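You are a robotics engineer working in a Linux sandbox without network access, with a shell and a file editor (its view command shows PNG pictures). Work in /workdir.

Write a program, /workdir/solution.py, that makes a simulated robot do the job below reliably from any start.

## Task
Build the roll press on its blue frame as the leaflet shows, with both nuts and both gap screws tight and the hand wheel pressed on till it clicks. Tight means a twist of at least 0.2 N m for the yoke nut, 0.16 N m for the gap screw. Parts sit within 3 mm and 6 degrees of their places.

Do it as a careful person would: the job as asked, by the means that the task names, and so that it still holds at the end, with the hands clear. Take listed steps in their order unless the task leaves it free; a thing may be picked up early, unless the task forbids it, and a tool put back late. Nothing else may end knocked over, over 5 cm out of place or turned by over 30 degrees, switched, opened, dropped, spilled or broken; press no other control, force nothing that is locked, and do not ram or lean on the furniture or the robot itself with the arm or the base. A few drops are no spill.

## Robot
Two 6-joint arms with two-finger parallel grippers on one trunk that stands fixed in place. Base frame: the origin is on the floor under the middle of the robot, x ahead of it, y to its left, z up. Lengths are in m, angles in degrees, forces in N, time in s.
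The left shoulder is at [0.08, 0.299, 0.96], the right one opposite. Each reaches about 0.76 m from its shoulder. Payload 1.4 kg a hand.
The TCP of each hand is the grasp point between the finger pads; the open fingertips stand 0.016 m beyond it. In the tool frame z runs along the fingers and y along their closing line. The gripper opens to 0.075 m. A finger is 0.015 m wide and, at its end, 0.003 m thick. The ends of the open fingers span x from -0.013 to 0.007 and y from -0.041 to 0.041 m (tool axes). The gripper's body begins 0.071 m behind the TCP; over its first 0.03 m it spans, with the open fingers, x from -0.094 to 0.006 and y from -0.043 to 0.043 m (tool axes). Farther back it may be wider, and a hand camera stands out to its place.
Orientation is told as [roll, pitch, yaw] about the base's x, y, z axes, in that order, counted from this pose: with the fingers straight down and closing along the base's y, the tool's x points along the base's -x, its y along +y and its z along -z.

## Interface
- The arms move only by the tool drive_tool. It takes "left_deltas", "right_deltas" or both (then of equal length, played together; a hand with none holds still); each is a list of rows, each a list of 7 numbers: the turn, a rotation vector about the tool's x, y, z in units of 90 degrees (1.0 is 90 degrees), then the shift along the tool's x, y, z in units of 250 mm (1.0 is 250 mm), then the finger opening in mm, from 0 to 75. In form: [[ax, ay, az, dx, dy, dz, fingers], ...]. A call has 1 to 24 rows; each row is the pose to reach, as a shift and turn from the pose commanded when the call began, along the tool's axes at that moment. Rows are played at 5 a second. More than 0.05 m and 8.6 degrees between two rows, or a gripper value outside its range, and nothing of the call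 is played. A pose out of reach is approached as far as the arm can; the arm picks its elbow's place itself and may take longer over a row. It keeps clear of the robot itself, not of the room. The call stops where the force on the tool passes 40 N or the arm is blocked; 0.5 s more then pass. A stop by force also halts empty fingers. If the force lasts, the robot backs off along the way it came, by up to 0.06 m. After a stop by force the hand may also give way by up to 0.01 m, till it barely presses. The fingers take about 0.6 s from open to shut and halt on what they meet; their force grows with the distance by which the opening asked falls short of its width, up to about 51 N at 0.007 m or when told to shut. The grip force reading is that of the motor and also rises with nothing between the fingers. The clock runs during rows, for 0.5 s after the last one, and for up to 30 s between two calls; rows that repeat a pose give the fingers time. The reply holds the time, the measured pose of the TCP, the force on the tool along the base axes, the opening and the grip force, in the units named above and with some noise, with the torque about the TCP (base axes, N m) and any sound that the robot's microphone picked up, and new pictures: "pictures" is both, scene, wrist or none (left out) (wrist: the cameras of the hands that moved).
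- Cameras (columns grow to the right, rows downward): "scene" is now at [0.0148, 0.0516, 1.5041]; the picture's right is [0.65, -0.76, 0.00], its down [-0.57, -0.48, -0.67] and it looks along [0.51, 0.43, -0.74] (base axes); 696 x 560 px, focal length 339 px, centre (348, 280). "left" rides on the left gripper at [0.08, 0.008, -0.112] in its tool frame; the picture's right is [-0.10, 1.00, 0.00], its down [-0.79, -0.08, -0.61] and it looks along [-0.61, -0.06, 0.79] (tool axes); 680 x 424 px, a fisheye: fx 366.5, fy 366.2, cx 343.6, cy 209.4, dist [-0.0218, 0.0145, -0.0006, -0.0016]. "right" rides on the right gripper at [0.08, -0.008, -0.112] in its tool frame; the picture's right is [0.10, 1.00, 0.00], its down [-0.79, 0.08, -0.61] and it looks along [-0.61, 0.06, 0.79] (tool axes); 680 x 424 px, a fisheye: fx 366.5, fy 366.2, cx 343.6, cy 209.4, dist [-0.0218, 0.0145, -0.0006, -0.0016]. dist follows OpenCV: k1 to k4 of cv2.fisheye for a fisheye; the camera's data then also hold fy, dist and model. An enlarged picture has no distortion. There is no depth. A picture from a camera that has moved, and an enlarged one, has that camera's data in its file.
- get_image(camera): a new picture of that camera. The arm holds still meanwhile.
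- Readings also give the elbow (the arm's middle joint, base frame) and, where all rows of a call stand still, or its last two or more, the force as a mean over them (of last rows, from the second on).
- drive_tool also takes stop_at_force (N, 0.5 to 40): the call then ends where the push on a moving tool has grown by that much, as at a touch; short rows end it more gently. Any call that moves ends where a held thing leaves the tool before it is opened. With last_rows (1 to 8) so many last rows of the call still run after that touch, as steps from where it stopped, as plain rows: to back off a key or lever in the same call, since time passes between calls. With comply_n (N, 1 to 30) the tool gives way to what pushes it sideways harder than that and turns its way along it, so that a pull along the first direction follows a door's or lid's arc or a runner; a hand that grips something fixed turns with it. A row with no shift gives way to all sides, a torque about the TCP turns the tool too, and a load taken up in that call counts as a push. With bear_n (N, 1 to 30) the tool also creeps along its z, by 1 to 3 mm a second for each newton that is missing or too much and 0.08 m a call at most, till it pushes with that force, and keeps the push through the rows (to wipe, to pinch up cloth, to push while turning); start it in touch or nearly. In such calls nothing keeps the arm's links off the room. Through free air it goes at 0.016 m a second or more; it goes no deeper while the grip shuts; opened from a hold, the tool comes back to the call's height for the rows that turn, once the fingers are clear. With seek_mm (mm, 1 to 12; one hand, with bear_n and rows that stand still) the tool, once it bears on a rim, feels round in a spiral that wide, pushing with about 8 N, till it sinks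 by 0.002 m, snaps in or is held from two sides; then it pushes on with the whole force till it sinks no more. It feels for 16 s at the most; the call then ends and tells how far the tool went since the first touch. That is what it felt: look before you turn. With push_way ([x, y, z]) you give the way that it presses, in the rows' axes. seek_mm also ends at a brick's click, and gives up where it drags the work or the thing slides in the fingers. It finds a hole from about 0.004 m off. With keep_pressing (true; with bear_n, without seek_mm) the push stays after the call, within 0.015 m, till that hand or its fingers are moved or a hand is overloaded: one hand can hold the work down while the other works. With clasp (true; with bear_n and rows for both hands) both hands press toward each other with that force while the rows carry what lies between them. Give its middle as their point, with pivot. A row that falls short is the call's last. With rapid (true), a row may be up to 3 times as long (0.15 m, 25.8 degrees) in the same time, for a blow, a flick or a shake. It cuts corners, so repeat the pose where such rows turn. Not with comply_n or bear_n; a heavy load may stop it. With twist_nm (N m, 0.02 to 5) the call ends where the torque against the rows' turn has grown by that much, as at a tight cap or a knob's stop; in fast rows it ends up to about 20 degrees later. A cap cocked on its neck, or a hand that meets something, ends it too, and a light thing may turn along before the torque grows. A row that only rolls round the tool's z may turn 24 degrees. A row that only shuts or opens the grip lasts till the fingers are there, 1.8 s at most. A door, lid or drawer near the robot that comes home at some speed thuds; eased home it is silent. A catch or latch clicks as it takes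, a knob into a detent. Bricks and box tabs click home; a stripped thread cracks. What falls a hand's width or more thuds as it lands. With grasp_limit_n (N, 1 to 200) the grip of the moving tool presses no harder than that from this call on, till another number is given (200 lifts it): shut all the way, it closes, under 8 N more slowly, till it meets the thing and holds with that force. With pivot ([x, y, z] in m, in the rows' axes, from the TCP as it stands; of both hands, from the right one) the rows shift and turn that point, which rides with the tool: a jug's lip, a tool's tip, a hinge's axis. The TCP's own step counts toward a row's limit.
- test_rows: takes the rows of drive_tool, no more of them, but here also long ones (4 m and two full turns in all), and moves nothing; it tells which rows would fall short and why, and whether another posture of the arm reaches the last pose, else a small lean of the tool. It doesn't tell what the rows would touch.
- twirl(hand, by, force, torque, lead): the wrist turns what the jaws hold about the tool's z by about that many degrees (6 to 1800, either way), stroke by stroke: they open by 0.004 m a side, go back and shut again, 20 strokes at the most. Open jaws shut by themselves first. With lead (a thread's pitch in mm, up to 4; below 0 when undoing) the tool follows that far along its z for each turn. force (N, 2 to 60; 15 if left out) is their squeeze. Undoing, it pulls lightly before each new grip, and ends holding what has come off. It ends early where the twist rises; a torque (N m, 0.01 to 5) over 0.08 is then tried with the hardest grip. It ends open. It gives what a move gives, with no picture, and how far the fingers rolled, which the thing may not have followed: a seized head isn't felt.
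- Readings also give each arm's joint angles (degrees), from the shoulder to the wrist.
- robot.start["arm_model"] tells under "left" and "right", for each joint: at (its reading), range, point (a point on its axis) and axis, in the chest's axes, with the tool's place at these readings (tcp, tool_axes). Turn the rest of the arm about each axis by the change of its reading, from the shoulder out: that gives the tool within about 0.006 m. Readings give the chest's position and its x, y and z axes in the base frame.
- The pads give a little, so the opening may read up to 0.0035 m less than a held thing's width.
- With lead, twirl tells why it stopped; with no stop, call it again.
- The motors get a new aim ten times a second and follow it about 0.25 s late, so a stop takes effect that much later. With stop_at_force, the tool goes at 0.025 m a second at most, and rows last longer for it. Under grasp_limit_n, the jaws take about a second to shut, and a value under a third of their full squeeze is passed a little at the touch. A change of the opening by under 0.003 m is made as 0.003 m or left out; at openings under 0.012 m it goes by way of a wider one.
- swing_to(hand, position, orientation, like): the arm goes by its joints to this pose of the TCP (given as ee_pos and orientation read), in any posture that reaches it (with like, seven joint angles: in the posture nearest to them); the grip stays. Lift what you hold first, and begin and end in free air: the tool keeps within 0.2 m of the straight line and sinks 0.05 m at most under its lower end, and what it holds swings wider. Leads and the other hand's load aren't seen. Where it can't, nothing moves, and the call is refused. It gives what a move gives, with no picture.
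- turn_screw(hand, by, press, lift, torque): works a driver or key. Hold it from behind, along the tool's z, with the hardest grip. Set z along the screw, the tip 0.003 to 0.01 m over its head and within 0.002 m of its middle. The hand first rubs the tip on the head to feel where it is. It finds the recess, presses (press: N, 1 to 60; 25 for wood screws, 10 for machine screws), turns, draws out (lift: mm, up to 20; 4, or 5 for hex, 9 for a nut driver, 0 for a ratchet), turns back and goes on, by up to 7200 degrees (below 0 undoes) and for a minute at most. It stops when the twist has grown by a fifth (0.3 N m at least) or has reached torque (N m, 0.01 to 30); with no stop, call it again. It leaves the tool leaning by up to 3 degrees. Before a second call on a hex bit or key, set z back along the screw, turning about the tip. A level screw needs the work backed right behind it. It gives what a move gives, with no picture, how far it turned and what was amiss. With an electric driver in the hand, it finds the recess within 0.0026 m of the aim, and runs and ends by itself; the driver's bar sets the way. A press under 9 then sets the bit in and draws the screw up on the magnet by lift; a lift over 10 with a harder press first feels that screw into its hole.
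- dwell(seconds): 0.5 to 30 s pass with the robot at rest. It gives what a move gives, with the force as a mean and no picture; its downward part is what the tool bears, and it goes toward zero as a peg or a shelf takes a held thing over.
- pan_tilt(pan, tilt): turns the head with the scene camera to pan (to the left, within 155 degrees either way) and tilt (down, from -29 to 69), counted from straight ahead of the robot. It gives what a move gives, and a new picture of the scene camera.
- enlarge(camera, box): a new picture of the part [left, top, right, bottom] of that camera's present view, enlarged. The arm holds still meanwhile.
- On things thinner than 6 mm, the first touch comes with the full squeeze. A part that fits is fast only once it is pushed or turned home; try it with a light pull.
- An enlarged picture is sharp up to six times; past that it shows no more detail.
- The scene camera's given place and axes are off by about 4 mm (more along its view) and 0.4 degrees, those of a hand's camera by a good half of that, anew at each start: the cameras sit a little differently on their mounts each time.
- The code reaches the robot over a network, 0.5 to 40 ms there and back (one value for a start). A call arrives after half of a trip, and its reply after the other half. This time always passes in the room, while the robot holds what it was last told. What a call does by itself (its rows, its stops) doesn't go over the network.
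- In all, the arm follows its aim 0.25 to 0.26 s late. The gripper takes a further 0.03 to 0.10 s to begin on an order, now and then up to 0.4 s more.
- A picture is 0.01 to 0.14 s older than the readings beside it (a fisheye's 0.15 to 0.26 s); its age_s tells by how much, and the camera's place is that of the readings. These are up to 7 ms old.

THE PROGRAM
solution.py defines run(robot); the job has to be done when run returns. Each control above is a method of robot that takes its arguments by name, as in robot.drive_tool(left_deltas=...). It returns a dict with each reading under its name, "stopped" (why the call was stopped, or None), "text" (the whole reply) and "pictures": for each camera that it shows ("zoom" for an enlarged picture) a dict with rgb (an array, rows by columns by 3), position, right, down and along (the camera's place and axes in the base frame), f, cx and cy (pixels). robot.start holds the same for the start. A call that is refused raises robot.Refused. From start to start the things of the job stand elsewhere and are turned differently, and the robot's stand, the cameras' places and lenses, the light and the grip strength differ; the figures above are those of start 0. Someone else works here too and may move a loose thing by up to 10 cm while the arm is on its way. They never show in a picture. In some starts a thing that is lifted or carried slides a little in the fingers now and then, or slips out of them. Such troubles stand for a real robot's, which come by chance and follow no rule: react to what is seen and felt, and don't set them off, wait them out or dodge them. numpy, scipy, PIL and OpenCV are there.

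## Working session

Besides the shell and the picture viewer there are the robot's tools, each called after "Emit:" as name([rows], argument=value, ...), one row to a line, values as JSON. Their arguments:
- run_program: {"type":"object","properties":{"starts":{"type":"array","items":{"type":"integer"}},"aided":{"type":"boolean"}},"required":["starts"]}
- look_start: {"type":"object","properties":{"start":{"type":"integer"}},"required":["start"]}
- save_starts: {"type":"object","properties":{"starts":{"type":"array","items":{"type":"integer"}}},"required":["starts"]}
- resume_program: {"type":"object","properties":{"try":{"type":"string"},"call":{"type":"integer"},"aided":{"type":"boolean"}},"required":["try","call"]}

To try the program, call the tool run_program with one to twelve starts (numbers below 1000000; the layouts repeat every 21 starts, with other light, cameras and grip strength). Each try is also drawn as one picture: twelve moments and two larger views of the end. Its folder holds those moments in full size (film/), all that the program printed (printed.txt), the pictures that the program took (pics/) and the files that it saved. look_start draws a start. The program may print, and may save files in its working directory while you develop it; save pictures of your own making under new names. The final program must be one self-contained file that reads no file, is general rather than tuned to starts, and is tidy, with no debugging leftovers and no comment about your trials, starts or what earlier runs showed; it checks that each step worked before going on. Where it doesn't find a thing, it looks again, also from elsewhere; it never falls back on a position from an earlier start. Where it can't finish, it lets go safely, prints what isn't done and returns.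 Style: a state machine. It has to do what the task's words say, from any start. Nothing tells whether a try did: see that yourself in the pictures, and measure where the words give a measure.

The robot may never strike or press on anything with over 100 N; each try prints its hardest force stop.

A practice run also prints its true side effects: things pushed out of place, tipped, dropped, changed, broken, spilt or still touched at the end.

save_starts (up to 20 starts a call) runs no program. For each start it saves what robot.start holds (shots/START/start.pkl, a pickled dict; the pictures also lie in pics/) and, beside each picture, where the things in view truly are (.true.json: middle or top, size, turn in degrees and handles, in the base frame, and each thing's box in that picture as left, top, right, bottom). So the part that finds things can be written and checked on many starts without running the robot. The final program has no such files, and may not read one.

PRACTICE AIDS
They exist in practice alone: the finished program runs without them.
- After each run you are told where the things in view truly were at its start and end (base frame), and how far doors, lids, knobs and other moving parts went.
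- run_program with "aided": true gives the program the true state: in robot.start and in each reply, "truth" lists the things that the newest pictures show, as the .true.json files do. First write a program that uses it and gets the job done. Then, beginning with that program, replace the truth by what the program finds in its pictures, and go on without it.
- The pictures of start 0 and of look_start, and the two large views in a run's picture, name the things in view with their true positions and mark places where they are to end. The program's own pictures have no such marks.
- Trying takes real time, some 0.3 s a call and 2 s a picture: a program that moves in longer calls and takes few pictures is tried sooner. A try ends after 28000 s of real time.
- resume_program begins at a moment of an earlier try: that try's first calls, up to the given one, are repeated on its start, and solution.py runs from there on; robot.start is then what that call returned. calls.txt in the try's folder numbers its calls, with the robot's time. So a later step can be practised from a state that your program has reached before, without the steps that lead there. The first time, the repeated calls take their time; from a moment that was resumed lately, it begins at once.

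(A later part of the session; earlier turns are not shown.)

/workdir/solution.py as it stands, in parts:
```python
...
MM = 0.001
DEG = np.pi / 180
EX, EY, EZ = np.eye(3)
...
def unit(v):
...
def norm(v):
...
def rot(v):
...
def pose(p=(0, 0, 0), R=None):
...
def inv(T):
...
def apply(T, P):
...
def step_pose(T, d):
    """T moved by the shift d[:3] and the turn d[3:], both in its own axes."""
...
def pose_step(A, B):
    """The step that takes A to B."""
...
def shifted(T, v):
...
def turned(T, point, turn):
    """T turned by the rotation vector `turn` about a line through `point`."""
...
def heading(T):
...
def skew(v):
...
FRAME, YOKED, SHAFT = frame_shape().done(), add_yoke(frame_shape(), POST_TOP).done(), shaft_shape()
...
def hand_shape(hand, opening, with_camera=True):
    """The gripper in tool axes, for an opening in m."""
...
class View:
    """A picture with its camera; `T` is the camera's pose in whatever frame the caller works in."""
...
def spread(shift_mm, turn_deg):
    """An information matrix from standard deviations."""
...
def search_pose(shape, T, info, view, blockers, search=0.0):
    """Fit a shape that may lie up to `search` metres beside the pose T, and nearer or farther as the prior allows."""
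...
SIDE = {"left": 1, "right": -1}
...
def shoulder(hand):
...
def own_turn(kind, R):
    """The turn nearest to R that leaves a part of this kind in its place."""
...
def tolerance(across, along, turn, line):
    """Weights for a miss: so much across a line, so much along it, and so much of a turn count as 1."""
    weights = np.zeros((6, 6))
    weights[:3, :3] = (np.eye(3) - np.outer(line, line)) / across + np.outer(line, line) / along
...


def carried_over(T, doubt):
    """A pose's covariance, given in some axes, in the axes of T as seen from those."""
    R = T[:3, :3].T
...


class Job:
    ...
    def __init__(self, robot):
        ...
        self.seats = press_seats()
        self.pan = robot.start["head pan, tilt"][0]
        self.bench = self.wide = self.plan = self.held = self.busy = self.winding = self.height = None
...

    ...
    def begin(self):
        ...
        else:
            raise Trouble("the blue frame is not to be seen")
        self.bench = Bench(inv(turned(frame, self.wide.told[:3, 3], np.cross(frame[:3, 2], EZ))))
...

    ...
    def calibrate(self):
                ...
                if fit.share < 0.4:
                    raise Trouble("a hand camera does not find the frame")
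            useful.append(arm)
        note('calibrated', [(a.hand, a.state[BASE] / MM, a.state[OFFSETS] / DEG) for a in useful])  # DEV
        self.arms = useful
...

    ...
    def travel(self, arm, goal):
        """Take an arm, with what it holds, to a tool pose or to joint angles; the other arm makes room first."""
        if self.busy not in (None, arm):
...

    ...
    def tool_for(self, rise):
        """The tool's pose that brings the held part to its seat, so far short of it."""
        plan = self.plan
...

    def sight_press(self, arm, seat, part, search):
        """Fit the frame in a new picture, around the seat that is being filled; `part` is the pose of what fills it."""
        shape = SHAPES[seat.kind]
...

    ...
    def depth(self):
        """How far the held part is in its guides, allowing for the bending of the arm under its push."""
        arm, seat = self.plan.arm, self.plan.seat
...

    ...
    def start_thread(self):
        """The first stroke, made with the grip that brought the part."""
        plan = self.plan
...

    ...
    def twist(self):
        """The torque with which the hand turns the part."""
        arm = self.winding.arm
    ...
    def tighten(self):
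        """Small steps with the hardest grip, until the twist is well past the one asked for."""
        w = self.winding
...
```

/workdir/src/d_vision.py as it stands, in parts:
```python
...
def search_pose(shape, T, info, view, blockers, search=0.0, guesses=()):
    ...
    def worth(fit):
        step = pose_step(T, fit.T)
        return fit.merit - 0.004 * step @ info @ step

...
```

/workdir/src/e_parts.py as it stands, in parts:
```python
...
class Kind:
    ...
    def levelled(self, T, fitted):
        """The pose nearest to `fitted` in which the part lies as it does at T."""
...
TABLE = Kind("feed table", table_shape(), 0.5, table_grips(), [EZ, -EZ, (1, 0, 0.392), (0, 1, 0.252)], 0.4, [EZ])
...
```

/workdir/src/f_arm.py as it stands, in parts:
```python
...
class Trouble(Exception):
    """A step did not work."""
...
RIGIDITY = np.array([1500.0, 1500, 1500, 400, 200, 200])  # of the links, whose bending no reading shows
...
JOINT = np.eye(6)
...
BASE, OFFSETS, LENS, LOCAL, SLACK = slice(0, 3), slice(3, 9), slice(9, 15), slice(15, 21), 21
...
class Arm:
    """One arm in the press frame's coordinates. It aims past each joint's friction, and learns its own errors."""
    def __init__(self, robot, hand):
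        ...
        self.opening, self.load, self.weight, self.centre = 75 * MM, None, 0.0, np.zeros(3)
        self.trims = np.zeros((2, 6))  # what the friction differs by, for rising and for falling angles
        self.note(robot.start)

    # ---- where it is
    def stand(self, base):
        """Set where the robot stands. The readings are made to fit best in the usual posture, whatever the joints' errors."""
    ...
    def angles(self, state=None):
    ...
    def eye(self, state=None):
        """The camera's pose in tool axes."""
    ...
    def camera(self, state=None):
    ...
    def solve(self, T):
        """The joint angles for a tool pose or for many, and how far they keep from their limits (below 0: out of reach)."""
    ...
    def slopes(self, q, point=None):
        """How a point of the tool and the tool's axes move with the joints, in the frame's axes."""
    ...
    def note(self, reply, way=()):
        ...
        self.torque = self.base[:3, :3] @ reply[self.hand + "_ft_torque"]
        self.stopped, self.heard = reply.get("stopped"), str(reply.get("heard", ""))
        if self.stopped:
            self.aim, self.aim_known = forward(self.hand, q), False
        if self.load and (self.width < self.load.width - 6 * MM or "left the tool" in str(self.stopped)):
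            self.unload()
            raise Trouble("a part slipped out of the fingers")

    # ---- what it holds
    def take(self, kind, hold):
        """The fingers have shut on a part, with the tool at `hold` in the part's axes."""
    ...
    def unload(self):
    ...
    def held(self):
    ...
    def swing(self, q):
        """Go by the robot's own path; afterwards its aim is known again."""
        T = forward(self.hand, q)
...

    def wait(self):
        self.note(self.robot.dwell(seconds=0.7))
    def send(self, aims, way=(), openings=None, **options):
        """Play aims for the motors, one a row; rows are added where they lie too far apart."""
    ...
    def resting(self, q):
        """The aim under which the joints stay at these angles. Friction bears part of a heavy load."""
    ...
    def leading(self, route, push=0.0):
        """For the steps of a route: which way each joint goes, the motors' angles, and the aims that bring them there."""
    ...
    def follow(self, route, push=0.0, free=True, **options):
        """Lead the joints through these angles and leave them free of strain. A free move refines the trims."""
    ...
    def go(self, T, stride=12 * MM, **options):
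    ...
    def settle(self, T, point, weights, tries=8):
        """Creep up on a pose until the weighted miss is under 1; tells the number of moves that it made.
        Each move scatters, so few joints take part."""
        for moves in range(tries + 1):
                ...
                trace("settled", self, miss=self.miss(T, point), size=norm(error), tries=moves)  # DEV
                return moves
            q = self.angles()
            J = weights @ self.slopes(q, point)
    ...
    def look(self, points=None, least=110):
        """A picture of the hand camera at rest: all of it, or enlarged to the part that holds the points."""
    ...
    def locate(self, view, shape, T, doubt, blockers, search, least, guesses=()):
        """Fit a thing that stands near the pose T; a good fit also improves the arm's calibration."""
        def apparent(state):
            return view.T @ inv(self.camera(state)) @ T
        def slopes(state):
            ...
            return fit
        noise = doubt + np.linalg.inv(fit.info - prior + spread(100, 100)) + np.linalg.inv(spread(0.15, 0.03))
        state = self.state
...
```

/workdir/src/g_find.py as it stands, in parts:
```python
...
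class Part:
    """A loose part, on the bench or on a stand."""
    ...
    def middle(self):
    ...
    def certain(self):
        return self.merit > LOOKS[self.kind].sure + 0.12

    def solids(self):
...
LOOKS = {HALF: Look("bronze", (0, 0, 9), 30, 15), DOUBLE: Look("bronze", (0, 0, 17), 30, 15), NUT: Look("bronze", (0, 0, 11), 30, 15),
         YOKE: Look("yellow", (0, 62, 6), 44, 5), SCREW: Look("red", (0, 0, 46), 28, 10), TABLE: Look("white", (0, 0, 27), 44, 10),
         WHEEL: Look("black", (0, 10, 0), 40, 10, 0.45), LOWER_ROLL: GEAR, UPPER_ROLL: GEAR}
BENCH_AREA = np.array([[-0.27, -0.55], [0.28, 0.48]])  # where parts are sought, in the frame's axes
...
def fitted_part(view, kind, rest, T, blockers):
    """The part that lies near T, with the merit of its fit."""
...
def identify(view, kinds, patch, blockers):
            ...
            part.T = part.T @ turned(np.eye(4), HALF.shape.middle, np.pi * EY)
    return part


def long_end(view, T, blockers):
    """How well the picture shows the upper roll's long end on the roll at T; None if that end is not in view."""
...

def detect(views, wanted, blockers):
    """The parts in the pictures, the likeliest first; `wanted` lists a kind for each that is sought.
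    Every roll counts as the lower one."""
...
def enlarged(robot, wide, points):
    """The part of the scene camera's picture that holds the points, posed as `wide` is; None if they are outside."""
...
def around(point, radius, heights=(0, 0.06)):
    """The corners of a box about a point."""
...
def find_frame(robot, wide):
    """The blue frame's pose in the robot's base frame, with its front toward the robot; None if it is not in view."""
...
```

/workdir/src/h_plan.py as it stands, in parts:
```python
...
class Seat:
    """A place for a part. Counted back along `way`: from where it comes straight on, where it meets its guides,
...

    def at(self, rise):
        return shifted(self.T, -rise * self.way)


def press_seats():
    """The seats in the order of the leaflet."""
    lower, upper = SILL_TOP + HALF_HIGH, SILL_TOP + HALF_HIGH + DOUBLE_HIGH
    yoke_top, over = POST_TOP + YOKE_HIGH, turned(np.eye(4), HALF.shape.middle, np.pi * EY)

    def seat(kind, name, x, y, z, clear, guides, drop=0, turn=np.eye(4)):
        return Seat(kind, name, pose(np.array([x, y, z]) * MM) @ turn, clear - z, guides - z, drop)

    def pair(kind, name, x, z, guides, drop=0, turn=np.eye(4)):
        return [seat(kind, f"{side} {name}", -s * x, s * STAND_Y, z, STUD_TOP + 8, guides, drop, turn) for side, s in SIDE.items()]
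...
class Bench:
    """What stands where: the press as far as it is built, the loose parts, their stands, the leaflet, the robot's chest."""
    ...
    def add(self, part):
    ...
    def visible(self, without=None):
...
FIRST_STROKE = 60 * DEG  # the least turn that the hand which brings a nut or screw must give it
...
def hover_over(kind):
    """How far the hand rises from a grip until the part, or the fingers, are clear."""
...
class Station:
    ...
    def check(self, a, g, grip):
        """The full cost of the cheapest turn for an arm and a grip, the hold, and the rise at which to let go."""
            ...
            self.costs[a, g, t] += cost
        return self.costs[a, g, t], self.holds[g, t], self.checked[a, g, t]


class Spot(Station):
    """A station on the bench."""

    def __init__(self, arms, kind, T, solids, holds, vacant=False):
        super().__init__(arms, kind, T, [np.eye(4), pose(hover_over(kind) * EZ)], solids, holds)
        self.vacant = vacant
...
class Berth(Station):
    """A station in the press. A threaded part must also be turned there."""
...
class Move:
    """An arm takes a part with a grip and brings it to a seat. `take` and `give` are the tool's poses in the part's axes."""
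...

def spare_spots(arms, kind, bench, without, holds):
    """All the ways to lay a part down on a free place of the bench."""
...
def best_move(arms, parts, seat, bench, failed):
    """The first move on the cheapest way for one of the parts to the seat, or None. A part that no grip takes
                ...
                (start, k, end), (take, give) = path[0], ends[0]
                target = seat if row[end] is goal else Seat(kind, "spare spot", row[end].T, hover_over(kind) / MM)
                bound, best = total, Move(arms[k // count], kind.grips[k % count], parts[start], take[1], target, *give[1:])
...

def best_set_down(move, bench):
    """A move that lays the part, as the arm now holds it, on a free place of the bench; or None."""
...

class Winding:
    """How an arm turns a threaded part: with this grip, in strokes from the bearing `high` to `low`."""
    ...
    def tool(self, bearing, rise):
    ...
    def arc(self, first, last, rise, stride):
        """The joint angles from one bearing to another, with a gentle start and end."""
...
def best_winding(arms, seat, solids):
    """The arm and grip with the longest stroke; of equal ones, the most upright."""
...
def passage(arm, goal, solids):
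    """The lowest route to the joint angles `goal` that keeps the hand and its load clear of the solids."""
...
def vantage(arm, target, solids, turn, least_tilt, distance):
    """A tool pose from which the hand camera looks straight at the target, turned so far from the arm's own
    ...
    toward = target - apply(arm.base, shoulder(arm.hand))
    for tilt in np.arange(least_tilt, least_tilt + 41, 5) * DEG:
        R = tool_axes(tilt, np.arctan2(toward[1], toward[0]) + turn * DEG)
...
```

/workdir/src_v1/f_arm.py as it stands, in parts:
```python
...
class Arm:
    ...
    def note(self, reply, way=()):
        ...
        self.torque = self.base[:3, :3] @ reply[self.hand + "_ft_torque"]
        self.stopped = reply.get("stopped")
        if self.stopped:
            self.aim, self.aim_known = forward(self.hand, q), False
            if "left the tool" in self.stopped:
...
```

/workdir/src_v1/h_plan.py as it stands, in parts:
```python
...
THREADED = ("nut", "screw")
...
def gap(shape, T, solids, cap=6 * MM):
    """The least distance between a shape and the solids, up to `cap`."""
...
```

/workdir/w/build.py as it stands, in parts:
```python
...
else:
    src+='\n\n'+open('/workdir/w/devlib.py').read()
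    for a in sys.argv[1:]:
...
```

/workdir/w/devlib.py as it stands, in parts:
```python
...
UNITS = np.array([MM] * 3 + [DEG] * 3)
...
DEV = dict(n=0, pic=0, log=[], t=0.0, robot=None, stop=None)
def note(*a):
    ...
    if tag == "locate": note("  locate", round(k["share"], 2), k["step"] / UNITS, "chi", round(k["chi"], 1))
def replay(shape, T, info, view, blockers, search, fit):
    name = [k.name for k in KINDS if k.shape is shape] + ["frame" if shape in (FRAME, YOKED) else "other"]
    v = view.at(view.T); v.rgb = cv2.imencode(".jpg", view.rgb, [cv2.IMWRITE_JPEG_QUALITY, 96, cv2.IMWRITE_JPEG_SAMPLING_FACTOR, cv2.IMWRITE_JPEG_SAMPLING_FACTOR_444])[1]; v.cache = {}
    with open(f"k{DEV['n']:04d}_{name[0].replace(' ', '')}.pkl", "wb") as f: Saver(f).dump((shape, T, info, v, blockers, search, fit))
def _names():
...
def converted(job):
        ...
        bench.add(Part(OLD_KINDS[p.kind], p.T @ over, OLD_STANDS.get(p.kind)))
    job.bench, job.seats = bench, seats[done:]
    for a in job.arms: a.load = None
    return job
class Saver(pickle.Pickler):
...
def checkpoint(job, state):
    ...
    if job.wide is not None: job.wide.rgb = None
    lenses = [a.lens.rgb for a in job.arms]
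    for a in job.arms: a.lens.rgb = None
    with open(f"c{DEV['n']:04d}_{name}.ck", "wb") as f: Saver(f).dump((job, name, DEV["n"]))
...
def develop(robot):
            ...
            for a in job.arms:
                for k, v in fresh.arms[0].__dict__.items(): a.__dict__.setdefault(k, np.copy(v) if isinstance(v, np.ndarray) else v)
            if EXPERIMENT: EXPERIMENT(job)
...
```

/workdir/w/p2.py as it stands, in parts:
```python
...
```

View /workdir/w/m1.png

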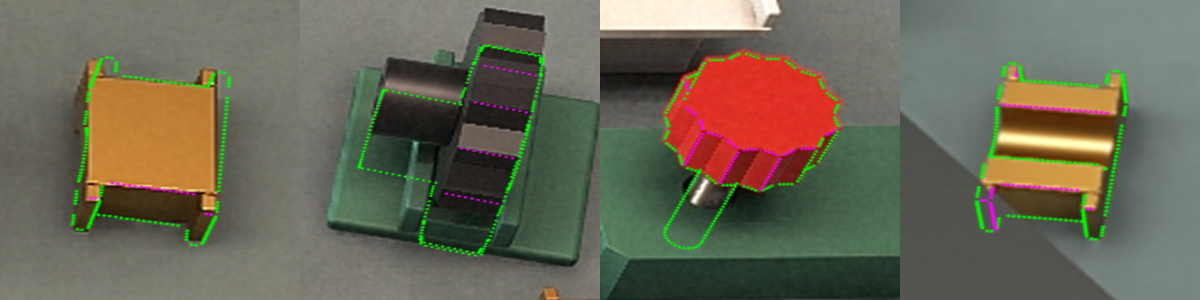

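```bash
cd /workdir; export OMP_NUM_THREADS=1
python3 - <<'EOF'
s=open('src/g_find.py').read()
s=s.replace("self.merit > LOOKS[self.kind].sure + 0.12","self.merit > 1.35 * LOOKS[self.kind].sure").replace('40, 10, 0.45)','40, 10)')
open('src/g_find.py','w').write(s)

s=open('src/f_arm.py').read()
s=s.replace('''        self.stopped, self.heard = reply.get("stopped"), str(reply.get("heard", ""))
''','''        self.stopped = reply.get("stopped")
        self.heard += str(reply.get("heard", ""))
''')
s=s.replace('''        if self.load and (self.width < self.load.width - 6 * MM or "left the tool" in str(self.stopped)):
            self.unload()
            raise Trouble("a part slipped out of the fingers")
''','''        if self.load and (self.width < 3 * MM or "left the tool" in str(self.stopped)):
            self.unload()
            raise Trouble("a part slipped out of the fingers")
        if self.load and self.width < self.load.width - 6 * MM:
            self.load.width = self.width
            raise Trouble("a part turned in the fingers")
''')
s=s.replace('''for rising and for falling angles
''','''for rising and for falling angles
        self.heard = ""
''')
s=s.replace('''        """Creep up on a pose until the weighted miss is under 1; tells the number of moves that it made.
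        Each move scatters, so few joints take part."""''','''        """Creep up on a pose until the weighted miss is under 1, and tell the miss that is left.
        Each move scatters, so few joints take part."""''')
s=s.replace("                return moves\n","                return norm(error)\n")
s=s.replace('''        noise = doubt + np.linalg.inv(fit.info''','''        step = pose_step(T, fit.T)
        noise = doubt * max(1, step @ prior @ step / 15) ** 2 + np.linalg.inv(fit.info''')
s=s.replace('''a good fit also improves the arm's calibration."""''','''a good fit also improves the arm's calibration.
        The thing's own doubt grows where it is found unlikely far from T."""''')
s=s.replace('''    def wait(self):''','''    def anchor(self):
        """After a stop the motors' aim is not known: set it anew."""
        if not self.aim_known:
            self.swing(self.resting(self.angles()))

    def wait(self):''')
s=s.replace('''        """Go by the robot's own path; afterwards its aim is known again."""''','''        """Go by the robot's own path."""''')
open('src/f_arm.py','w').write(s)

s=open('src/h_plan.py').read()
s=s.replace('''    def at(self, rise):
        return shifted(self.T, -rise * self.way)
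''','''    def at(self, rise):
        return shifted(self.T, -rise * self.way)

    def rise(self, T):
        """How far short of the seat the part is at T."""
        return float((apply(self.T, self.kind.shape.middle) - apply(T, self.kind.shape.middle)) @ self.way)

    def tip(self, rise):
        """The point of the part that must find the guides."""
        T, shape = self.at(rise), self.kind.shape
        lead = 0 if self.kind in ROLLS else ((shape.cloud - shape.middle) @ (self.way @ T[:3, :3])).max()
        return apply(T, shape.middle) + lead * self.way
''')
s=s.replace('''        return self.costs[a, g, t], self.holds[g, t], self.checked[a, g, t]
''','''        return self.costs[a, g, t], self.holds[g, t], self.checked[a, g, t]

    def best(self, grip):
        """The same for the truly cheapest turn, where there is just one arm and one grip."""
        while (0, 0, self.costs[0, 0].argmin()) not in self.checked:
            self.check(0, 0, grip)
        return self.check(0, 0, grip)
''')
old=s[s.index("def best_set_down"):s.index("class Winding")]
new='''def present_holds(arm):
    return np.array([[turn @ arm.hold() for turn in arm.load.kind.turns]])


def revised_move(move, bench):
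    """The move as it must be made with the part as it now lies in the hand; None if it cannot be made so."""
    cost, give, release = Berth([move.arm], move.seat, bench.solids(), present_holds(move.arm)).best(move.grip)
    return Move(move.arm, move.grip, move.part, move.take, move.seat, give, release) if cost < np.inf else None


def best_set_down(move, bench):
    """A move that lays the part, as the arm now holds it, on a free place of the bench, or else back where it was."""
    arm, kind = move.arm, move.part.kind
    spots = spare_spots([arm], kind, bench, None, present_holds(arm))
    for _ in range(200 * bool(spots)):
        spot = min(spots, key=lambda s: s.costs.min() + 3 * (1 - s.T[2, :3] @ move.part.T[2, :3]))
        hope = spot.costs.min()
        cost, give, _ = spot.best(move.grip)
        if cost < hope + 0.3:
            return Move(arm, move.grip, move.part, move.take, spare_seat(kind, spot.T), give, 0.0)
    return Move(arm, move.grip, move.part, move.take, spare_seat(kind, move.part.T), move.take, 0.0)


'''
s=s.replace(old,new)
s=s.replace('''Seat(kind, "spare spot", row[end].T, hover_over(kind) / MM)''','''spare_seat(kind, row[end].T)''')
s=s.replace('''def spare_spots(''','''def spare_seat(kind, T):
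    return Seat(kind, "spare spot", T, hover_over(kind) / MM)


def spare_spots(''',1)
s=s.replace("np.arange(least_tilt, least_tilt + 41, 5)","np.arange(least_tilt, 61, 5)")
open('src/h_plan.py','w').write(s)
EOF
cat > src/j_job.py <<'EOF'
# ---------------------------------------------------------------- the job

PARKED = np.array([0, 10, 95, 60, 90, 0]) * DEG
PATIENCE = 8  # the setbacks at one step after which the job is given up
STANDOFF = 5 * MM  # how far before its guides a part is lined up
# Where its guides are tried if it does not go in at once: along the hand's reach and along its closing line.
FEELERS = np.array([(0, 0), (1.5, 0), (-1.5, 0), (0, 1), (0, -1), (3, 0), (-3, 0), (4.5, 0), (-4.5, 0)]) * MM
PITCH = 1.25 * MM
TIGHT = {NUT: 0.2, SCREW: 0.16}
DRAG = 0.1  # what the joints' friction adds to the reading of a twist


def tolerance(across, along, turn, line, axle=np.zeros(3)):
    """Weights for a miss: so much across a line, so much along it, and so much of a turn count as 1.
    A turn about the axle matters little."""
    weights = np.zeros((6, 6))
    weights[:3, :3] = (np.eye(3) - np.outer(line, line)) / across + np.outer(line, line) / along
    weights[3:, 3:] = (np.eye(3) - 0.7 * np.outer(axle, axle)) / turn
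    return weights


def carried_over(T, doubt):
    """A pose's covariance, given in some axes, in the axes of T as seen from those."""
    R = T[:3, :3].T
    A = np.block([[R, -R @ skew(T[:3, 3])], [np.zeros((3, 3)), R]])
    return A @ doubt @ A.T


def pushing(force):
    return np.r_[force, 0, 0, 0]


class Job:
    """A state machine: each state is a method that returns the next one. A step that fails raises Trouble."""

    def __init__(self, robot):
        self.robot = robot
        self.hands, self.arms = [Arm(robot, hand) for hand in SIDE], []  # all arms, and those that reach the frame
        self.seats = press_seats()  # the ones that are still empty
        self.pan = robot.start["head pan, tilt"][0]
        self.bench = self.wide = self.busy = self.move = self.winding = None
        self.height = None  # how far the nut or screw that is on its thread has still to go
        self.troubles, self.failed, self.searched = [], [], False

    def run(self, state):
        while state and len(self.troubles) < PATIENCE + 3:
            checkpoint(self, state)  # DEV
            try:
                state = state()
            except (Trouble, self.robot.Refused) as trouble:
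                note("TROUBLE", trouble)  # DEV
                self.troubles.append(str(trouble))
                state = self.recover
        if self.seats:
            print(f"Stopped: {self.troubles[-1]}. Not done: {', '.join(seat.name for seat in self.seats)}.")
        else:
            print("The roll press is built.")

    def recover(self):
        """Get the hand free, then go on from what is seen."""
        arm, move = self.busy, self.move
        if move:
            self.failed.append((move.arm, move.grip))
        if arm and arm.load:
            return self.put_back
        if arm and arm.opening < arm.width - 2 * MM:
            arm.grip(arm.width + 6 * MM)
        if len(self.troubles) >= PATIENCE:
            return self.finish
        if self.bench is None:
            return self.begin
        if self.height is not None:
            return self.reach_knob
        return self.inspect if move and self.over_seat(move.arm) else self.survey

    def finish(self):
        self.park()

    # ---- moving about

    def parked(self, arm):
        return PARKED + JOINT[0] * (-SIDE[arm.hand] * self.pan - 80) * DEG

    def travel(self, arm, goal):
        """Take an arm, with what it holds, to a tool pose or to joint angles; the other arm makes room first."""
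        if self.busy not in (None, arm):
            self.park()
        self.busy = arm
        for _ in range(3):
            arm.anchor()
            arm.follow(passage(arm, arm.solve(goal)[0] if goal.ndim == 2 else goal, self.bench.solids()))
            if not arm.stopped:
                return
        raise Trouble("the arm is held up on its way")

    def park(self):
        if self.busy is not None:
            self.travel(self.busy, self.parked(self.busy))
            self.busy = None

    def blockers(self, arm=None, without=None):
        """What may hide things from a camera."""
        things = [(shape, T, 0.5 * MM) for shape, T in self.bench.visible(without)]
        return things + ([(hand_shape(arm.hand, arm.width, False), arm.tool(), 1.5 * MM)] if arm else [])

    def least_share(self, kind):
        """How much of a part's outline a picture must confirm; less after each setback."""
        return max(0.3, kind.sure - 0.05 * len(self.troubles))

    # ---- getting to know the bench

    def begin(self):
        """Swing the arms out of the view and find the frame."""
        for arm in self.hands:
            arm.swing(self.parked(arm))
        for turn in (0, 45, -45, 90, -90):
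            self.wide = View(self.robot.pan_tilt(pan=float(np.clip(self.pan + turn, -150, 150)), tilt=54)["pictures"]["scene"])
            frame = find_frame(self.robot, self.wide)
            if frame is not None:
                break
        else:
            raise Trouble("the blue frame is not to be seen")
        self.bench = Bench(inv(turned(frame, self.wide.told[:3, 3], np.cross(frame[:3, 2], EZ))))
        self.wide.T = inv(frame) @ self.wide.told
        for arm in self.hands:
            arm.stand(self.bench.base)
        note("frame", frame[:3, 3], heading(frame) / DEG)  # DEV
        return self.survey

    def close_up(self, points):
        return enlarged(self.robot, self.wide, points)

    def take_stock(self, views, close_up, arm=None):
        """List the loose parts from these pictures; one that they do not show stays where it was last seen."""
        kinds, known, self.bench.parts = [seat.kind for seat in self.seats], self.bench.parts, []
        blockers = self.blockers(arm)
        found = detect(views, kinds, blockers)
        for part in [p for p in found if p.certain()] + known + found:
            places = sum(LOOKS[kind] is LOOKS[part.kind] for kind in kinds)
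            if sum(LOOKS[p.kind] is LOOKS[part.kind] for p in self.bench.parts) < places and not any(map(part.overlaps, self.bench.parts)):
                self.bench.add(part)
        rolls = [part for part in self.bench.parts if part.kind in ROLLS]
        ends = [measure_roll(roll, close_up, blockers) if roll in found else float(roll.kind is UPPER_ROLL) for roll in rolls]
        for roll, end in zip(rolls, ends):
            roll.kind = UPPER_ROLL if LOWER_ROLL not in kinds or end > (np.mean(ends) if len(ends) > 1 else 0.3) else LOWER_ROLL
        note("stock", len(self.bench.parts), "of", len(kinds), np.array(ends), [(p.kind.name[:6], np.round(p.middle()[:2] / MM).astype(int).tolist(), round(float(p.merit), 2)) + (() if p.stand or p.T[2, 2] > 0.9 else (p.T[2, :3].round(1).tolist(),)) for p in self.bench.parts if p in found and not any(norm(p.middle() - k.middle()) < 0.012 for k in known)])  # DEV

    def survey(self):
        """Look over the whole bench with the head camera."""
        self.park()
        size = np.diff(BENCH_AREA, axis=0)[0] / (2, 4)
        middles = [np.r_[BENCH_AREA[0] + size * (i + 0.5, j + 0.5), 0] for i in range(2) for j in range(4)]
        views = [self.close_up(around(middle, size / 2 + 0.02, (0, 0.04))) for middle in middles]
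        keep_views(views)  # DEV
        self.take_stock(list(filter(None, views)), self.close_up)
        self.searched = False
        return self.choose if self.arms else self.calibrate

    def calibrate(self):
        """Each arm that reaches the frame looks at it from several sides."""
        useful = []
        for arm in self.hands:
            views = [(0.06 * EZ, 0, 5, 0.38), (0.06 * EZ, 35, 5, 0.32), (0.06 * EZ, -35, 5, 0.32), (0.08 * EZ, 0, 40, 0.3)]
            if norm(apply(arm.base, shoulder(arm.hand))[:2]) > 0.7:
                continue
            fits = 0
            for target, *how in views:
                T = vantage(arm, target, self.bench.solids(), *how)
                if T is not None:
                    self.travel(arm, T)
                    search = (0.08, 0.03, 0.02, 0.02)[fits]
                    view = arm.look(around(np.zeros(3), 0.1 + search, (0, 0.12)))
                    fits += arm.locate(view, FRAME, np.eye(4), np.zeros((6, 6)), self.blockers(arm)[1:], search, 0.4).share >= 0.4
            if fits < 2:
                raise Trouble("a hand camera does not find the frame")
            useful.append(arm)
        if not useful:
            raise Trouble("the frame is out of reach")
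        note("calibrated", [(a.hand, a.state[BASE] / MM, a.state[OFFSETS] / DEG) for a in useful])  # DEV
        self.arms = useful
        return self.choose

    def search(self):
        """Look for missing parts with the hand cameras, first where the last part was handled or the head sees least."""
        self.searched = True
        near = self.move.part.middle() if self.move else apply(self.bench.base, shoulder(self.arms[0].hand))
        spots = [np.array([x, y, 0]) for x in (-0.17, 0.1) for y in (-0.42, -0.17, 0.1, 0.35)]
        for spot in sorted(spots, key=lambda spot: norm((spot - near)[:2])):
            arm = min(self.arms, key=lambda a: norm(apply(a.base, shoulder(a.hand)) - spot))
            T = vantage(arm, spot, self.bench.solids(), 0, -35, 0.33)
            if T is not None and len(self.bench.parts) < len(self.seats):
                self.travel(arm, T)
                view = arm.look()
                keep_views([view])  # DEV
                self.take_stock([view], arm.look, arm)
        return self.choose

    # ---- taking a part

    def choose(self):
        """Plan the next move."""
        if not self.seats or len(self.troubles) >= PATIENCE:
            return self.finish
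        if len(self.bench.parts) < len(self.seats) and not self.searched:
            return self.search
        seat, self.move = self.seats[0], None
        parts = [part for part in self.bench.parts if part.kind is seat.kind]
        if not parts:
            raise Trouble(f"no {seat.kind.name} is to be seen")
        self.move = move = best_move(self.arms, parts, seat, self.bench, self.failed)
        if move is None:
            raise Trouble(f"no arm can bring the {seat.name} to its place")
        note("plan", seat.name, move.seat.name[:5], move.note, (move.part.T @ move.take)[:3, 2], (move.seat.T @ move.give)[:3, 2], move.release / MM)  # DEV
        return self.pick

    def sight_part(self, search):
        """Fit the part that is to be taken in a new picture; tells how far it lies from where it was thought to."""
        move = self.move
        arm, part, kind, before = move.arm, move.part, move.part.kind, move.part.T
        view = arm.look(around(part.middle(), 0.8 * kind.shape.size + search, (-0.02, 0.02)))
        blockers, least = self.blockers(arm, part), self.least_share(kind)
        fit = arm.locate(view, kind.shape, before, kind.doubt(before, 3, 3, 0.7 if part.stand else 0.2), blockers, search, least, kind.guesses)
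        note("part", kind.name, round(fit.share, 2), pose_step(before, fit.T) / UNITS)  # DEV
        if fit.share < least:
            self.bench.parts.remove(part)
            raise Trouble(f"the {kind.name} is not where it was seen")
        if kind is LOWER_ROLL and (long_end(view, fit.T, blockers) or 0) > 0.5:
            self.bench.parts = [p for p in self.bench.parts if p.kind not in ROLLS]
            self.bench.add(Part(UPPER_ROLL, before, part.stand))
            raise Trouble("the roll under the hand is the upper one")
        part.T, grasp = kind.levelled(before, fit.T), before @ move.take
        move.take = kind.own_turn(part.T[:3, :3].T @ before[:3, :3]) @ move.take
        step = pose_step(grasp, part.T @ move.take)
        return norm(step[:3]) + 0.04 * norm(step[3:])

    def pick(self):
        move = self.move
        arm, part = move.arm, move.part
        hover = hover_over(part.kind) * EZ
        arm.opening = move.grip.wide
        self.travel(arm, shifted(part.T @ move.take, hover))
        if self.sight_part(15 * MM) > 15 * MM:
            self.troubles.append(f"the {part.kind.name} does not stay in its place")
            return self.choose
        above = shifted(part.T @ move.take, hover)
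        if norm((above - arm.tool())[:2, 3]) > 4 * MM:
            arm.go(above)
        arm.go(part.T @ move.take)
        if self.sight_part(4 * MM) > 8 * MM:
            self.troubles.append(f"the {part.kind.name} does not stay in its place")
            arm.go(shifted(arm.tool(), hover))
            return self.choose
        T = part.T @ move.take
        if arm.settle(T, T[:3, 3], tolerance(1.5 * MM, 1.5 * MM, 2 * DEG, EZ), 10) > 1.6:
            raise Trouble(f"the fingers do not get round the {part.kind.name}")
        arm.grip(0)
        note("width", arm.width / MM, move.grip.width / MM)  # DEV
        if abs(arm.width + 0.5 * MM - move.grip.width) > 3 * MM:
            raise Trouble(f"the grip on the {part.kind.name} failed")
        self.bench.parts.remove(part)
        arm.take(part.kind, step_pose(move.take, pose_step(T, arm.tool()) * (1, 0, 1, 0, 1, 0)))
        arm.go(shifted(arm.tool(), hover))
        return self.carry

    # ---- bringing it

    def tool_for(self, rise):
        """The tool's pose that brings the held part to its seat, so far short of it."""
        move, hold = self.move, self.move.arm.hold()
        return move.seat.at(rise) @ move.seat.kind.own_turn(move.give[:3, :3] @ hold[:3, :3].T) @ hold

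    def rise(self):
        return self.move.seat.rise(self.move.arm.held())

    def over_seat(self, arm):
        move = self.move
        return move.seat in self.seats and norm((move.seat.T @ move.give - arm.tool())[:2, 3]) < 40 * MM

    def sight_press(self, arm, seat, part, search):
        """Fit the frame in a new picture, around the seat that is being filled; `part` is the pose of what fills it."""
        yoked = all(other.kind is not YOKE for other in self.seats)
        for reach in (search, search + 12 * MM):
            others = [b for b in self.blockers(arm)[1:] if not (yoked and b[0] is YOKE.shape)] + [(seat.kind.shape, part, 2 * MM)]
            view = arm.look(around(apply(seat.at(seat.entry), seat.kind.shape.middle), 0.07, (-0.07, 0.03)))
            fit = arm.locate(view, YOKED if yoked else FRAME, np.eye(4), np.zeros((6, 6)), others, reach, 0.3)
            if fit.share >= 0.3:
                return view
            note("  poor frame", fit.share)  # DEV
        raise Trouble("the hand camera does not find the frame")

    def sight_frame(self, search=3 * MM):
        self.sight_press(self.move.arm, self.move.seat, self.move.arm.held(), search)

    def sight_held(self):
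        """Fit the held part in a close picture, if need be as one that has slid or turned; tells whether it is seen."""
        arm, kind = self.move.arm, self.move.seat.kind
        T, grip = arm.held(), inv(arm.hold())
        nods = [inv(grip) @ turned(grip, 8 * MM * EZ, a * DEG * EY) for a in (-30, -20, -10, 10, 20, 30)]
        for margin, doubt, guesses in ((4 * MM, spread(2, (0.7, 2, 0.7)), []), (15 * MM, spread((6, 2, 6), (2, 15, 2)), nods)):
            view = arm.look(np.vstack([apply(shifted(T, margin * e), kind.shape.cloud) for e in (EZ, -EZ, EY, -EY, EX, -EX)]), 70)
            info = np.linalg.inv(carried_over(grip, np.linalg.inv(doubt)) + np.outer(kind.spin, kind.spin) * (8 * DEG) ** 2)
            fit = search_pose(kind.shape, T, info, view, self.blockers(arm), margin + MM, kind.guesses + guesses)
            note("held", round(fit.share, 2), pose_step(T, fit.T) / UNITS)  # DEV
            if fit.share >= self.least_share(kind):
                arm.load.seen = inv(view.T) @ fit.T
                return True
        return False

    def carry(self):
        arm, seat = self.move.arm, self.move.seat
        self.travel(arm, self.tool_for(seat.approach))
        if seat not in self.seats:
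            return self.lay_down
        self.sight_frame(10 * MM)
        if not self.sight_held():
            raise Trouble(f"the {seat.name} is not seen in the fingers")
        slide = pose_step(seat.T @ self.move.give, self.tool_for(0))
        if norm(slide[:3]) > 5 * MM or norm(slide[3:]) > 6 * DEG:
            move = revised_move(self.move, self.bench)
            note("revised", slide / UNITS, move and move.release / MM)  # DEV
            if move is None:
                raise Trouble(f"the {seat.name} has slid in the fingers")
            self.move = move
        narrow = seat.approach > seat.entry + 25 * MM and seat.kind is TABLE
        weights = tolerance((0.8 if narrow else 1.5) * MM, 5 * MM, 2 * DEG, seat.way, seat.T[:3, :3] @ seat.kind.spin[3:])
        arm.settle(self.tool_for(seat.approach), seat.tip(seat.approach), weights, 6 if narrow else 3)
        return self.insert

    def put_back(self):
        """Take a part that cannot be put in as it is held back to the bench."""
        arm = self.move.arm
        if self.over_seat(arm):
            arm.go(shifted(arm.tool(), min(0, self.rise() - self.move.seat.approach) * self.move.seat.way), free=False)
        self.move = best_set_down(self.move, self.bench)
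        return self.carry

    def lay_down(self):
        move = self.move
        arm, seat = move.arm, move.seat
        self.sight_held()
        arm.go(self.tool_for(8 * MM))
        arm.settle(self.tool_for(6 * MM), seat.tip(6 * MM), tolerance(3 * MM, 2 * MM, 2 * DEG, EZ), 3)
        self.advance(-2 * MM, 1.5)
        T = arm.held()
        arm.unload()
        arm.grip(move.grip.wide)
        self.bench.add(Part(seat.kind, shifted(seat.T, (apply(T, seat.kind.shape.middle) - apply(seat.T, seat.kind.shape.middle)) * (1, 1, 0)),
                            move.part.stand if seat.T is move.part.T else None))
        arm.go(shifted(arm.tool(), seat.approach * EZ))
        return self.choose

    # ---- putting it in

    def lead(self):
        """The way of the held part as it advances. Downward it goes by the shoulder joint alone: friction then
        holds the other joints where they are."""
        arm, way = self.move.arm, self.move.seat.way
        return arm.slopes(arm.angles(), arm.held()[:3, 3])[:3, 1] if way[2] < 0 else way

    def advance(self, rise, push=None):
        """Move the held part in or out, up to this rise; with a push, it may meet something."""
        arm, way = self.move.arm, self.move.seat.way
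        options = {} if push is None else dict(push=pushing(push * way), free=False)
        if way[2] < 0:
            arm.follow([arm.angles() + JOINT[1] * (self.rise() - rise) / (self.lead() @ way)], **options)
        else:
            arm.go(shifted(arm.tool(), (self.rise() - rise) * way), 3 * MM, **options)

    def align(self, shift):
        """Creep to where an advance leads the part into its guides, until a picture confirms the place."""
        arm, seat = self.move.arm, self.move.seat
        lever = {YOKE: 70, LOWER_ROLL: 40, UPPER_ROLL: 40, WHEEL: 27}.get(seat.kind, 20)
        for looks_left in (3, 2, 1, 0):
            if self.rise() < seat.entry + 2 * MM:
                self.advance(seat.entry + STANDOFF)
            arm.anchor()
            self.sight_frame()
            line = unit(self.lead())
            start = shift - STANDOFF * line / (line @ seat.way)
            T, point = shifted(self.tool_for(seat.entry), start), seat.tip(seat.entry) + start
            weights = tolerance(0.7 * MM, 3 * MM, 0.7 / lever, line, seat.T[:3, :3] @ seat.kind.spin[3:])
            if norm(weights @ arm.miss(T, point)) < 1:
                return
            miss = arm.settle(T, point, weights, 6)
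        if miss > 2.5:
            raise Trouble(f"the {seat.name} cannot be lined up")

    def depth(self):
        """How far the held part is in its guides, allowing for the bending of the arm under its push."""
        arm, seat = self.move.arm, self.move.seat
        push = max(0.0, -(arm.force + arm.weight * EZ) @ seat.way)
        return seat.entry - self.rise() - push * (seat.way @ arm.slopes(arm.angles())[:3]) ** 2 @ (2 / RIGIDITY)

    def dive(self):
        """Lead the part into its guides; tells whether it went in."""
        seat = self.move.seat
        if seat.kind in THREADED or seat.kind is WHEEL:
            self.advance(seat.entry - 7 * MM, 2.5)
            self.sight_frame()
            note("dive", offset(self), (seat.entry - self.rise()) / MM, self.move.arm.force)  # DEV
            return self.rise() < seat.entry - (3 if seat.kind is WHEEL else 1.3) * MM
        for push in (0, 2.5, 5):
            self.advance(seat.entry - 7 * MM, push)
            note("dive", offset(self), self.depth() / MM, self.move.arm.force)  # DEV
            if self.depth() > min(4 * MM, max(2.5 * MM, seat.entry - self.move.release)):
                return True
        return False

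    def insert(self):
        arm, seat = self.move.arm, self.move.seat
        arm.go(self.tool_for(seat.entry + STANDOFF + 2 * MM))
        far = unit(np.cross(seat.way, arm.tool()[:3, 1]))
        for tries, (along, aside) in enumerate(FEELERS):
            if tries % 3 == 1:
                self.advance(seat.entry + STANDOFF)
                self.sight_held()
            self.align(along * far + aside * np.cross(far, seat.way))
            if self.dive():
                return self.start_thread if seat.kind in THREADED else self.press_on if seat.kind is WHEEL else self.lower
        raise Trouble(f"the {seat.name} does not go in")

    def lower(self):
        move = self.move
        if self.rise() > move.release:
            move.arm.go(self.tool_for(move.release - 1 * MM), stride=6 * MM, free=False)
        note("lowered", offset(self), move.release / MM, move.arm.force)  # DEV
        return self.release

    def press_on(self):
        """Slide the wheel along its shaft, then push harder and harder until it clicks."""
        arm, seat = self.move.arm, self.move.seat
        arm.heard = ""
        for push in (3, 8, 20, 26, 32, 37):
            force = push * seat.way
            route = np.vstack([arm.angles(), arm.line(self.tool_for(max(0.0, self.rise() - 12 * MM)), 5 * MM)])
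            aims = arm.leading(route, np.r_[force, np.cross((arm.held() - arm.tool())[:3, 3], force)])[2]
            arm.send(aims + aims[-1:] * 3)
            note("push", push, offset(self), arm.force, arm.width / MM)  # DEV
            if "snap" in arm.heard or "click" in arm.heard:
                arm.send([arm.resting(arm.angles())] * 3)
                return self.release
        raise Trouble("the hand wheel does not click")

    def release(self):
        move = self.move
        arm, seat = move.arm, move.seat
        T = self.tool_for(seat.approach)
        arm.unload()
        arm.grip(move.grip.loose)
        if seat.kind is TABLE:
            arm.go(shifted(arm.tool(), 14 * MM * EZ), free=False)
            arm.grip(40 * MM)
        arm.go(T)
        return self.complete if seat.kind is WHEEL else self.inspect

    def sight_seat(self, arm, seat):
        """How far short of its seat the part stands in a new picture; None if it is not seen there."""
        kind = seat.kind
        view = self.sight_press(arm, seat, seat.T, 3 * MM)
        info = np.linalg.inv(np.linalg.inv(spread((0.5, 0.5, 1.5), 1)) + np.outer(kind.spin, kind.spin) * (8 * DEG) ** 2)
        fits = [search_pose(kind.shape, seat.at(rise), info, view, self.blockers(arm), 0, kind.spins)
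                for rise in np.arange(0, seat.entry + 4 * MM, 3 * MM)]
        fit = max(fits, key=lambda f: f.merit + 0.08 * (seat.rise(f.T) < 2.5 * MM))
        note("check", seat.name, round(fit.share, 2), pose_step(seat.T, fit.T) / UNITS, round(fits[0].merit, 2), round(max(f.merit for f in fits[2:]), 2))  # DEV
        return seat.rise(fit.T) if fit.share > 0.3 else None

    def inspect(self):
        """See that the part is in its seat, if need be from other sides. One that is stuck is taken anew."""
        arm, seat = self.move.arm, self.move.seat
        rises = []
        for turn in (None, 25, -25):
            T = arm.tool() if turn is None else vantage(arm, apply(seat.T, seat.kind.shape.middle), self.bench.solids(), turn, 5, 0.27)
            if T is not None:
                if turn is not None:
                    self.travel(arm, T)
                rises += [rise for rise in [self.sight_seat(arm, seat)] if rise is not None]
            if rises and seat.kind in THREADED:
                self.height = rises[-1]
                return self.reach_knob
            if rises and rises[-1] < 2.5 * MM and seat.kind is not WHEEL:
                return self.complete
        self.troubles.append(f"the {seat.name} is not in its place")
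        if not rises:
            return self.survey
        self.bench.parts.append(Part(seat.kind, seat.at(np.median(rises))))
        return self.choose

    def complete(self):
        seat = self.seats.pop(0)
        self.bench.press.append((seat.kind.shape, seat.T))
        self.move = self.winding = self.height = None
        self.troubles, self.failed = [], []
        return self.choose

    # ---- turning nuts and screws

    def start_thread(self):
        """The first stroke, made with the grip that brought the part."""
        move = self.move
        arm, seat, route = move.arm, move.seat, []
        for turn in np.arange(7, 131, 7) * DEG:
            T = turned(arm.tool(), seat.T[:3, 3], -turn * EZ)
            q, room = arm.solve(T)
            if room < 0 or turn > FIRST_STROKE and (room < 8 * DEG or gap(hand_shape(arm.hand, move.grip.wide), T, self.bench.solids()) < 3 * MM):
                break
            route.append(q)
        note("first stroke", 7 * len(route))  # DEV
        self.height = self.rise()
        arm.follow(route or [arm.angles()], pushing(3 * seat.way), False)
        arm.unload()
        arm.grip(move.grip.wide)
        arm.go(shifted(arm.tool(), 25 * MM * EZ))
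        return self.reach_knob

    def sight_knob(self):
        """Measure how far the nut or screw has still to go."""
        arm, seat = self.winding.arm, self.winding.seat
        kind, T = seat.kind, seat.at(self.height)
        self.sight_press(arm, seat, T, 4 * MM)
        view = arm.look(around(T[:3, 3], 0.02, (-0.005, kind.shape.high[2] + 0.005)), 70)
        fit = search_pose(kind.shape, T, spread((0.7, 0.7, 2), (0.3, 0.3, 10)), view, self.blockers(arm), 3 * MM, kind.spins)
        note("knob", round(fit.share, 2), pose_step(seat.T, fit.T) / UNITS)  # DEV
        if fit.share > 0.3:
            self.height = max(0.0, seat.rise(fit.T))

    def reach_knob(self):
        seat = self.seats[0]
        w = self.winding = best_winding(self.arms, seat, self.bench.solids())
        note("winding", w.arm.hand, w.grip.T[:3, 2], w.low / DEG, w.high / DEG)  # DEV
        w.arm.opening = w.grip.wide
        self.bench.press.append((seat.kind.shape, seat.at(self.height)))
        try:
            self.travel(w.arm, w.tool(w.low, self.height + 25 * MM))
        finally:
            self.bench.press.pop()
        self.sight_knob()
        w.arm.go(w.tool(w.low, self.height))
        return self.wind

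    def twist(self):
        """The torque with which the hand turns the part."""
        arm = self.winding.arm
        return (arm.torque + np.cross((arm.tool() - self.winding.seat.T)[:3, 3], arm.force))[2]

    def stroke(self):
        """A quick stroke with a light grip, which slides once the part is down."""
        w = self.winding
        arm, apart, light = w.arm, w.grip.width + 10 * MM, w.grip.width - 4.5 * MM
        back, forth = (arm.leading(w.arc(*ends, self.height, 15 * DEG))[2] for ends in ((w.low, w.high), (w.high, w.low)))
        aims = [arm.resting(arm.angles()), *back, back[-1], arm.resting(arm.solve(w.tool(w.high, self.height))[0]), *forth]
        arm.send(aims, openings=[apart] * (len(back) + 2) + [light] * (len(forth) + 1), rapid=True)
        if arm.stopped:
            raise Trouble(f"the hand is held up at the {w.seat.name}")
        if arm.width < light + 1.2 * MM:
            self.height = self.move = None
            raise Trouble(f"the {w.seat.name} is not on its thread")
        self.height = max(0.0, self.height - PITCH * (w.high - w.low) / (2 * np.pi))
        T = w.seat.at(self.height) @ pose(R=rot(w.low * EZ))
        miss = apply(inv(T), apply(T @ w.grip.T @ inv(arm.tool()), (T @ w.grip.T)[:3, 3])) - w.grip.T[:3, 3]
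        note("stroke", miss / MM, w.bias / MM, arm.force, round(self.twist(), 2), arm.width / MM)  # DEV
        w.bias = np.clip(w.bias + 0.5 * miss * (1, 0, 1), -8 * MM, 8 * MM)

    def let_go(self):
        w = self.winding
        w.arm.send([w.arm.resting(w.arm.angles())] * 3, openings=[w.grip.width + 10 * MM] * 3)
        self.sight_knob()

    def wind(self):
        before = self.height
        for _ in range(6):
            self.stroke()
            firm = self.twist() > DRAG + 0.05
            if firm and self.height < 2 * MM:
                break
        self.let_go()
        if self.height < 1.5 * MM and (firm or before < 1.5 * MM):
            return self.tighten
        if before - self.height < 0.2 * MM and (firm or before > 2.5 * MM):
            if self.height < 2.5 * MM:
                return self.tighten
            raise Trouble(f"the {self.winding.seat.name} does not go down")
        return self.wind

    def tighten(self):
        """Small steps with the hardest grip, until the twist is well past the one asked for."""
        w = self.winding
        arm, seat = w.arm, w.seat
        w.bias = np.zeros(3)
        bearing = min(w.high, (w.low + w.high) / 2 + 20 * DEG)
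        arm.follow(w.arc(w.low, bearing, self.height, 8 * DEG)[1:])
        self.sight_knob()
        T = w.tool(bearing, self.height)
        arm.settle(T, T[:3, 3], tolerance(1.5 * MM, 1 * MM, 2 * DEG, EZ), 6)
        arm.grip(0)
        route = np.array([arm.solve(turned(arm.tool(), seat.T[:3, 3], -turn * DEG * EZ))[0] for turn in np.arange(0, 42, 1.5)])
        twists = [0.0]
        for aim in arm.leading(route)[2]:
            arm.send([aim] * 2)
            twists.append(self.twist() - DRAG)
            if min(twists[-2:]) > TIGHT[seat.kind] + 0.07 or arm.stopped:
                break
        note("twists", np.array(twists))  # DEV
        arm.send([arm.resting(arm.angles())] * 2)
        self.let_go()
        arm.go(shifted(arm.tool(), 25 * MM * EZ))
        if sorted(twists)[-2] < TIGHT[seat.kind] + (0.02 if self.troubles else 0.07):
            raise Trouble(f"the {seat.name} is not tight")
        if self.height > 3 * MM:
            raise Trouble(f"the {seat.name} binds before it is down")
        return self.complete


def run(robot):
    if develop(robot):  # DEV
        return  # DEV
    job = Job(robot)
    job.run(job.begin)
EOF
python3 - <<'EOF'
s=open('/workdir/src/g_find.py').read()
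s=s.replace('''def detect(views''','''def measure_roll(roll, close_up, blockers):
    """Refit a roll in a picture of its own, and tell how well that shows a long end."""
    view = close_up(around(roll.T[:3, 3], 0.12, (-0.02, 0.02)))
    if view is None:
        return 0.25
    roll.T = fitted_part(view, roll.kind, roll.kind.rests[roll.stand is None], roll.T, blockers).T
    end = long_end(view, roll.T, blockers)
    return 0.25 if end is None else end


def detect(views''',1)
s=s.replace('''    return part


def long_end''','''    if part.kind is YOKE and part.T[0, 0] < 0:
        part.T = part.T @ pose(R=rot(np.pi * EZ))
    return part


def long_end''')
open('/workdir/src/g_find.py','w').write(s)
s=open('/workdir/w/devlib.py').read()
s+='''
def offset(job):
    T, seat = job.move.arm.held(), job.move.seat
    return pose_step(seat.T, T @ inv(seat.kind.own_turn(seat.T[:3, :3].T @ T[:3, :3]))) / UNITS
def keep_views(views):
    out = []
    for view in views:
        if view is not None:
            v = view.at(view.T); v.rgb = cv2.imencode(".jpg", view.rgb, [cv2.IMWRITE_JPEG_QUALITY, 96, cv2.IMWRITE_JPEG_SAMPLING_FACTOR, cv2.IMWRITE_JPEG_SAMPLING_FACTOR_444])[1]; v.cache = {}; out.append(v)
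    with open(f"v{DEV['n']:04d}.pkl", "wb") as f: Saver(f).dump(out)
'''
s=s.replace('''def replay(shape, T, info, view, blockers, search, fit):
''','''def replay(shape, T, info, view, blockers, search, fit):
    if DEV.get("kept") == (DEV["n"], id(shape)): return
    DEV["kept"] = (DEV["n"], id(shape))
''')
s=s.replace("    lenses = [a.lens.rgb for a in job.arms]\n    for a in job.arms: a.lens.rgb = None","    for a in job.arms + job.hands: a.lens.rgb = None")
s=s.replace("fresh.arms[0].__dict__","fresh.hands[0].__dict__").replace("    job.bench, job.seats = bench, seats[done:]\n","    job.bench, job.seats, job.hands = bench, seats[done:], job.arms\n")
open('/workdir/w/devlib.py','w').write(s)
EOF
python3 w/build.py resume=032_start12:863 && python3 -m pyflakes solution.py 2>/dev/null | head
```

```text
/workdir/runs/032_start12/c0863_choose.ck
```

```bash
cd /workdir; sed -i 's/    for a in job.arms: a.load = None/    job.height = job.winding = None\n    for a in job.arms: a.load = None/' w/devlib.py
cat > w/x50.py <<'EOF'
def _snapped(name, r=0.06):
    f = getattr(Job, name)
    def g(self, *a, **k):
        out = f(self, *a, **k)
        if self.move and self.move.seat.kind is TABLE: snap(self, self.move.arm, self.move.seat.T[:3, 3] + 0.05 * EZ, r, name)
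        return out
    g.__name__ = name
    setattr(Job, name, g)
for _n in ("align", "dive", "release"): _snapped(_n)
EOF
python3 w/build.py resume=032_start12:863 x=w/x50.py
```

```text
/workdir/runs/032_start12/c0863_choose.ck
```

Emit:
resume_program(try="032_start12", call=863)

```text
start 12: the program ran to its end; ended at 2236 s after 513 calls; force stops 0; side effects: none; picture: runs/036_start12/film.png
truly, at the start (base frame, m): 
truly, at the end (base frame, m): lower roll middle [0.59, 0.015, 0.789], turned 180.0 degrees; long-ended upper roll middle [0.59, 0.005, 0.824], turned 0.0 degrees; press yoke middle [0.59, 0.01, 0.852], turned -91.0 degrees; half bearing middle [0.59, -0.056, 0.781], turned -90.0 degrees; feed table middle [0.636, 0.009, 0.794], turned -90.0 degrees; half bearing middle [0.59, 0.076, 0.781], turned -90.0 degrees; double bearing middle [0.59, 0.076, 0.807], turned -90.0 degrees; feed table middle [0.407, 0.033, 0.758], turned -91.0 degrees; gap screw middle [0.589, -0.056, 0.87], turned -70.0 degrees; yoke nut middle [0.564, 0.076, 0.867], turned -41.0 degrees; gap screw middle [0.591, 0.076, 0.87], turned -60.0 degrees; hand wheel middle [0.458, -0.196, 0.776], turned 15.0 degrees
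Stopped: the rear feed table cannot be lined up. Not done: rear feed table, front feed table, hand wheel.
```

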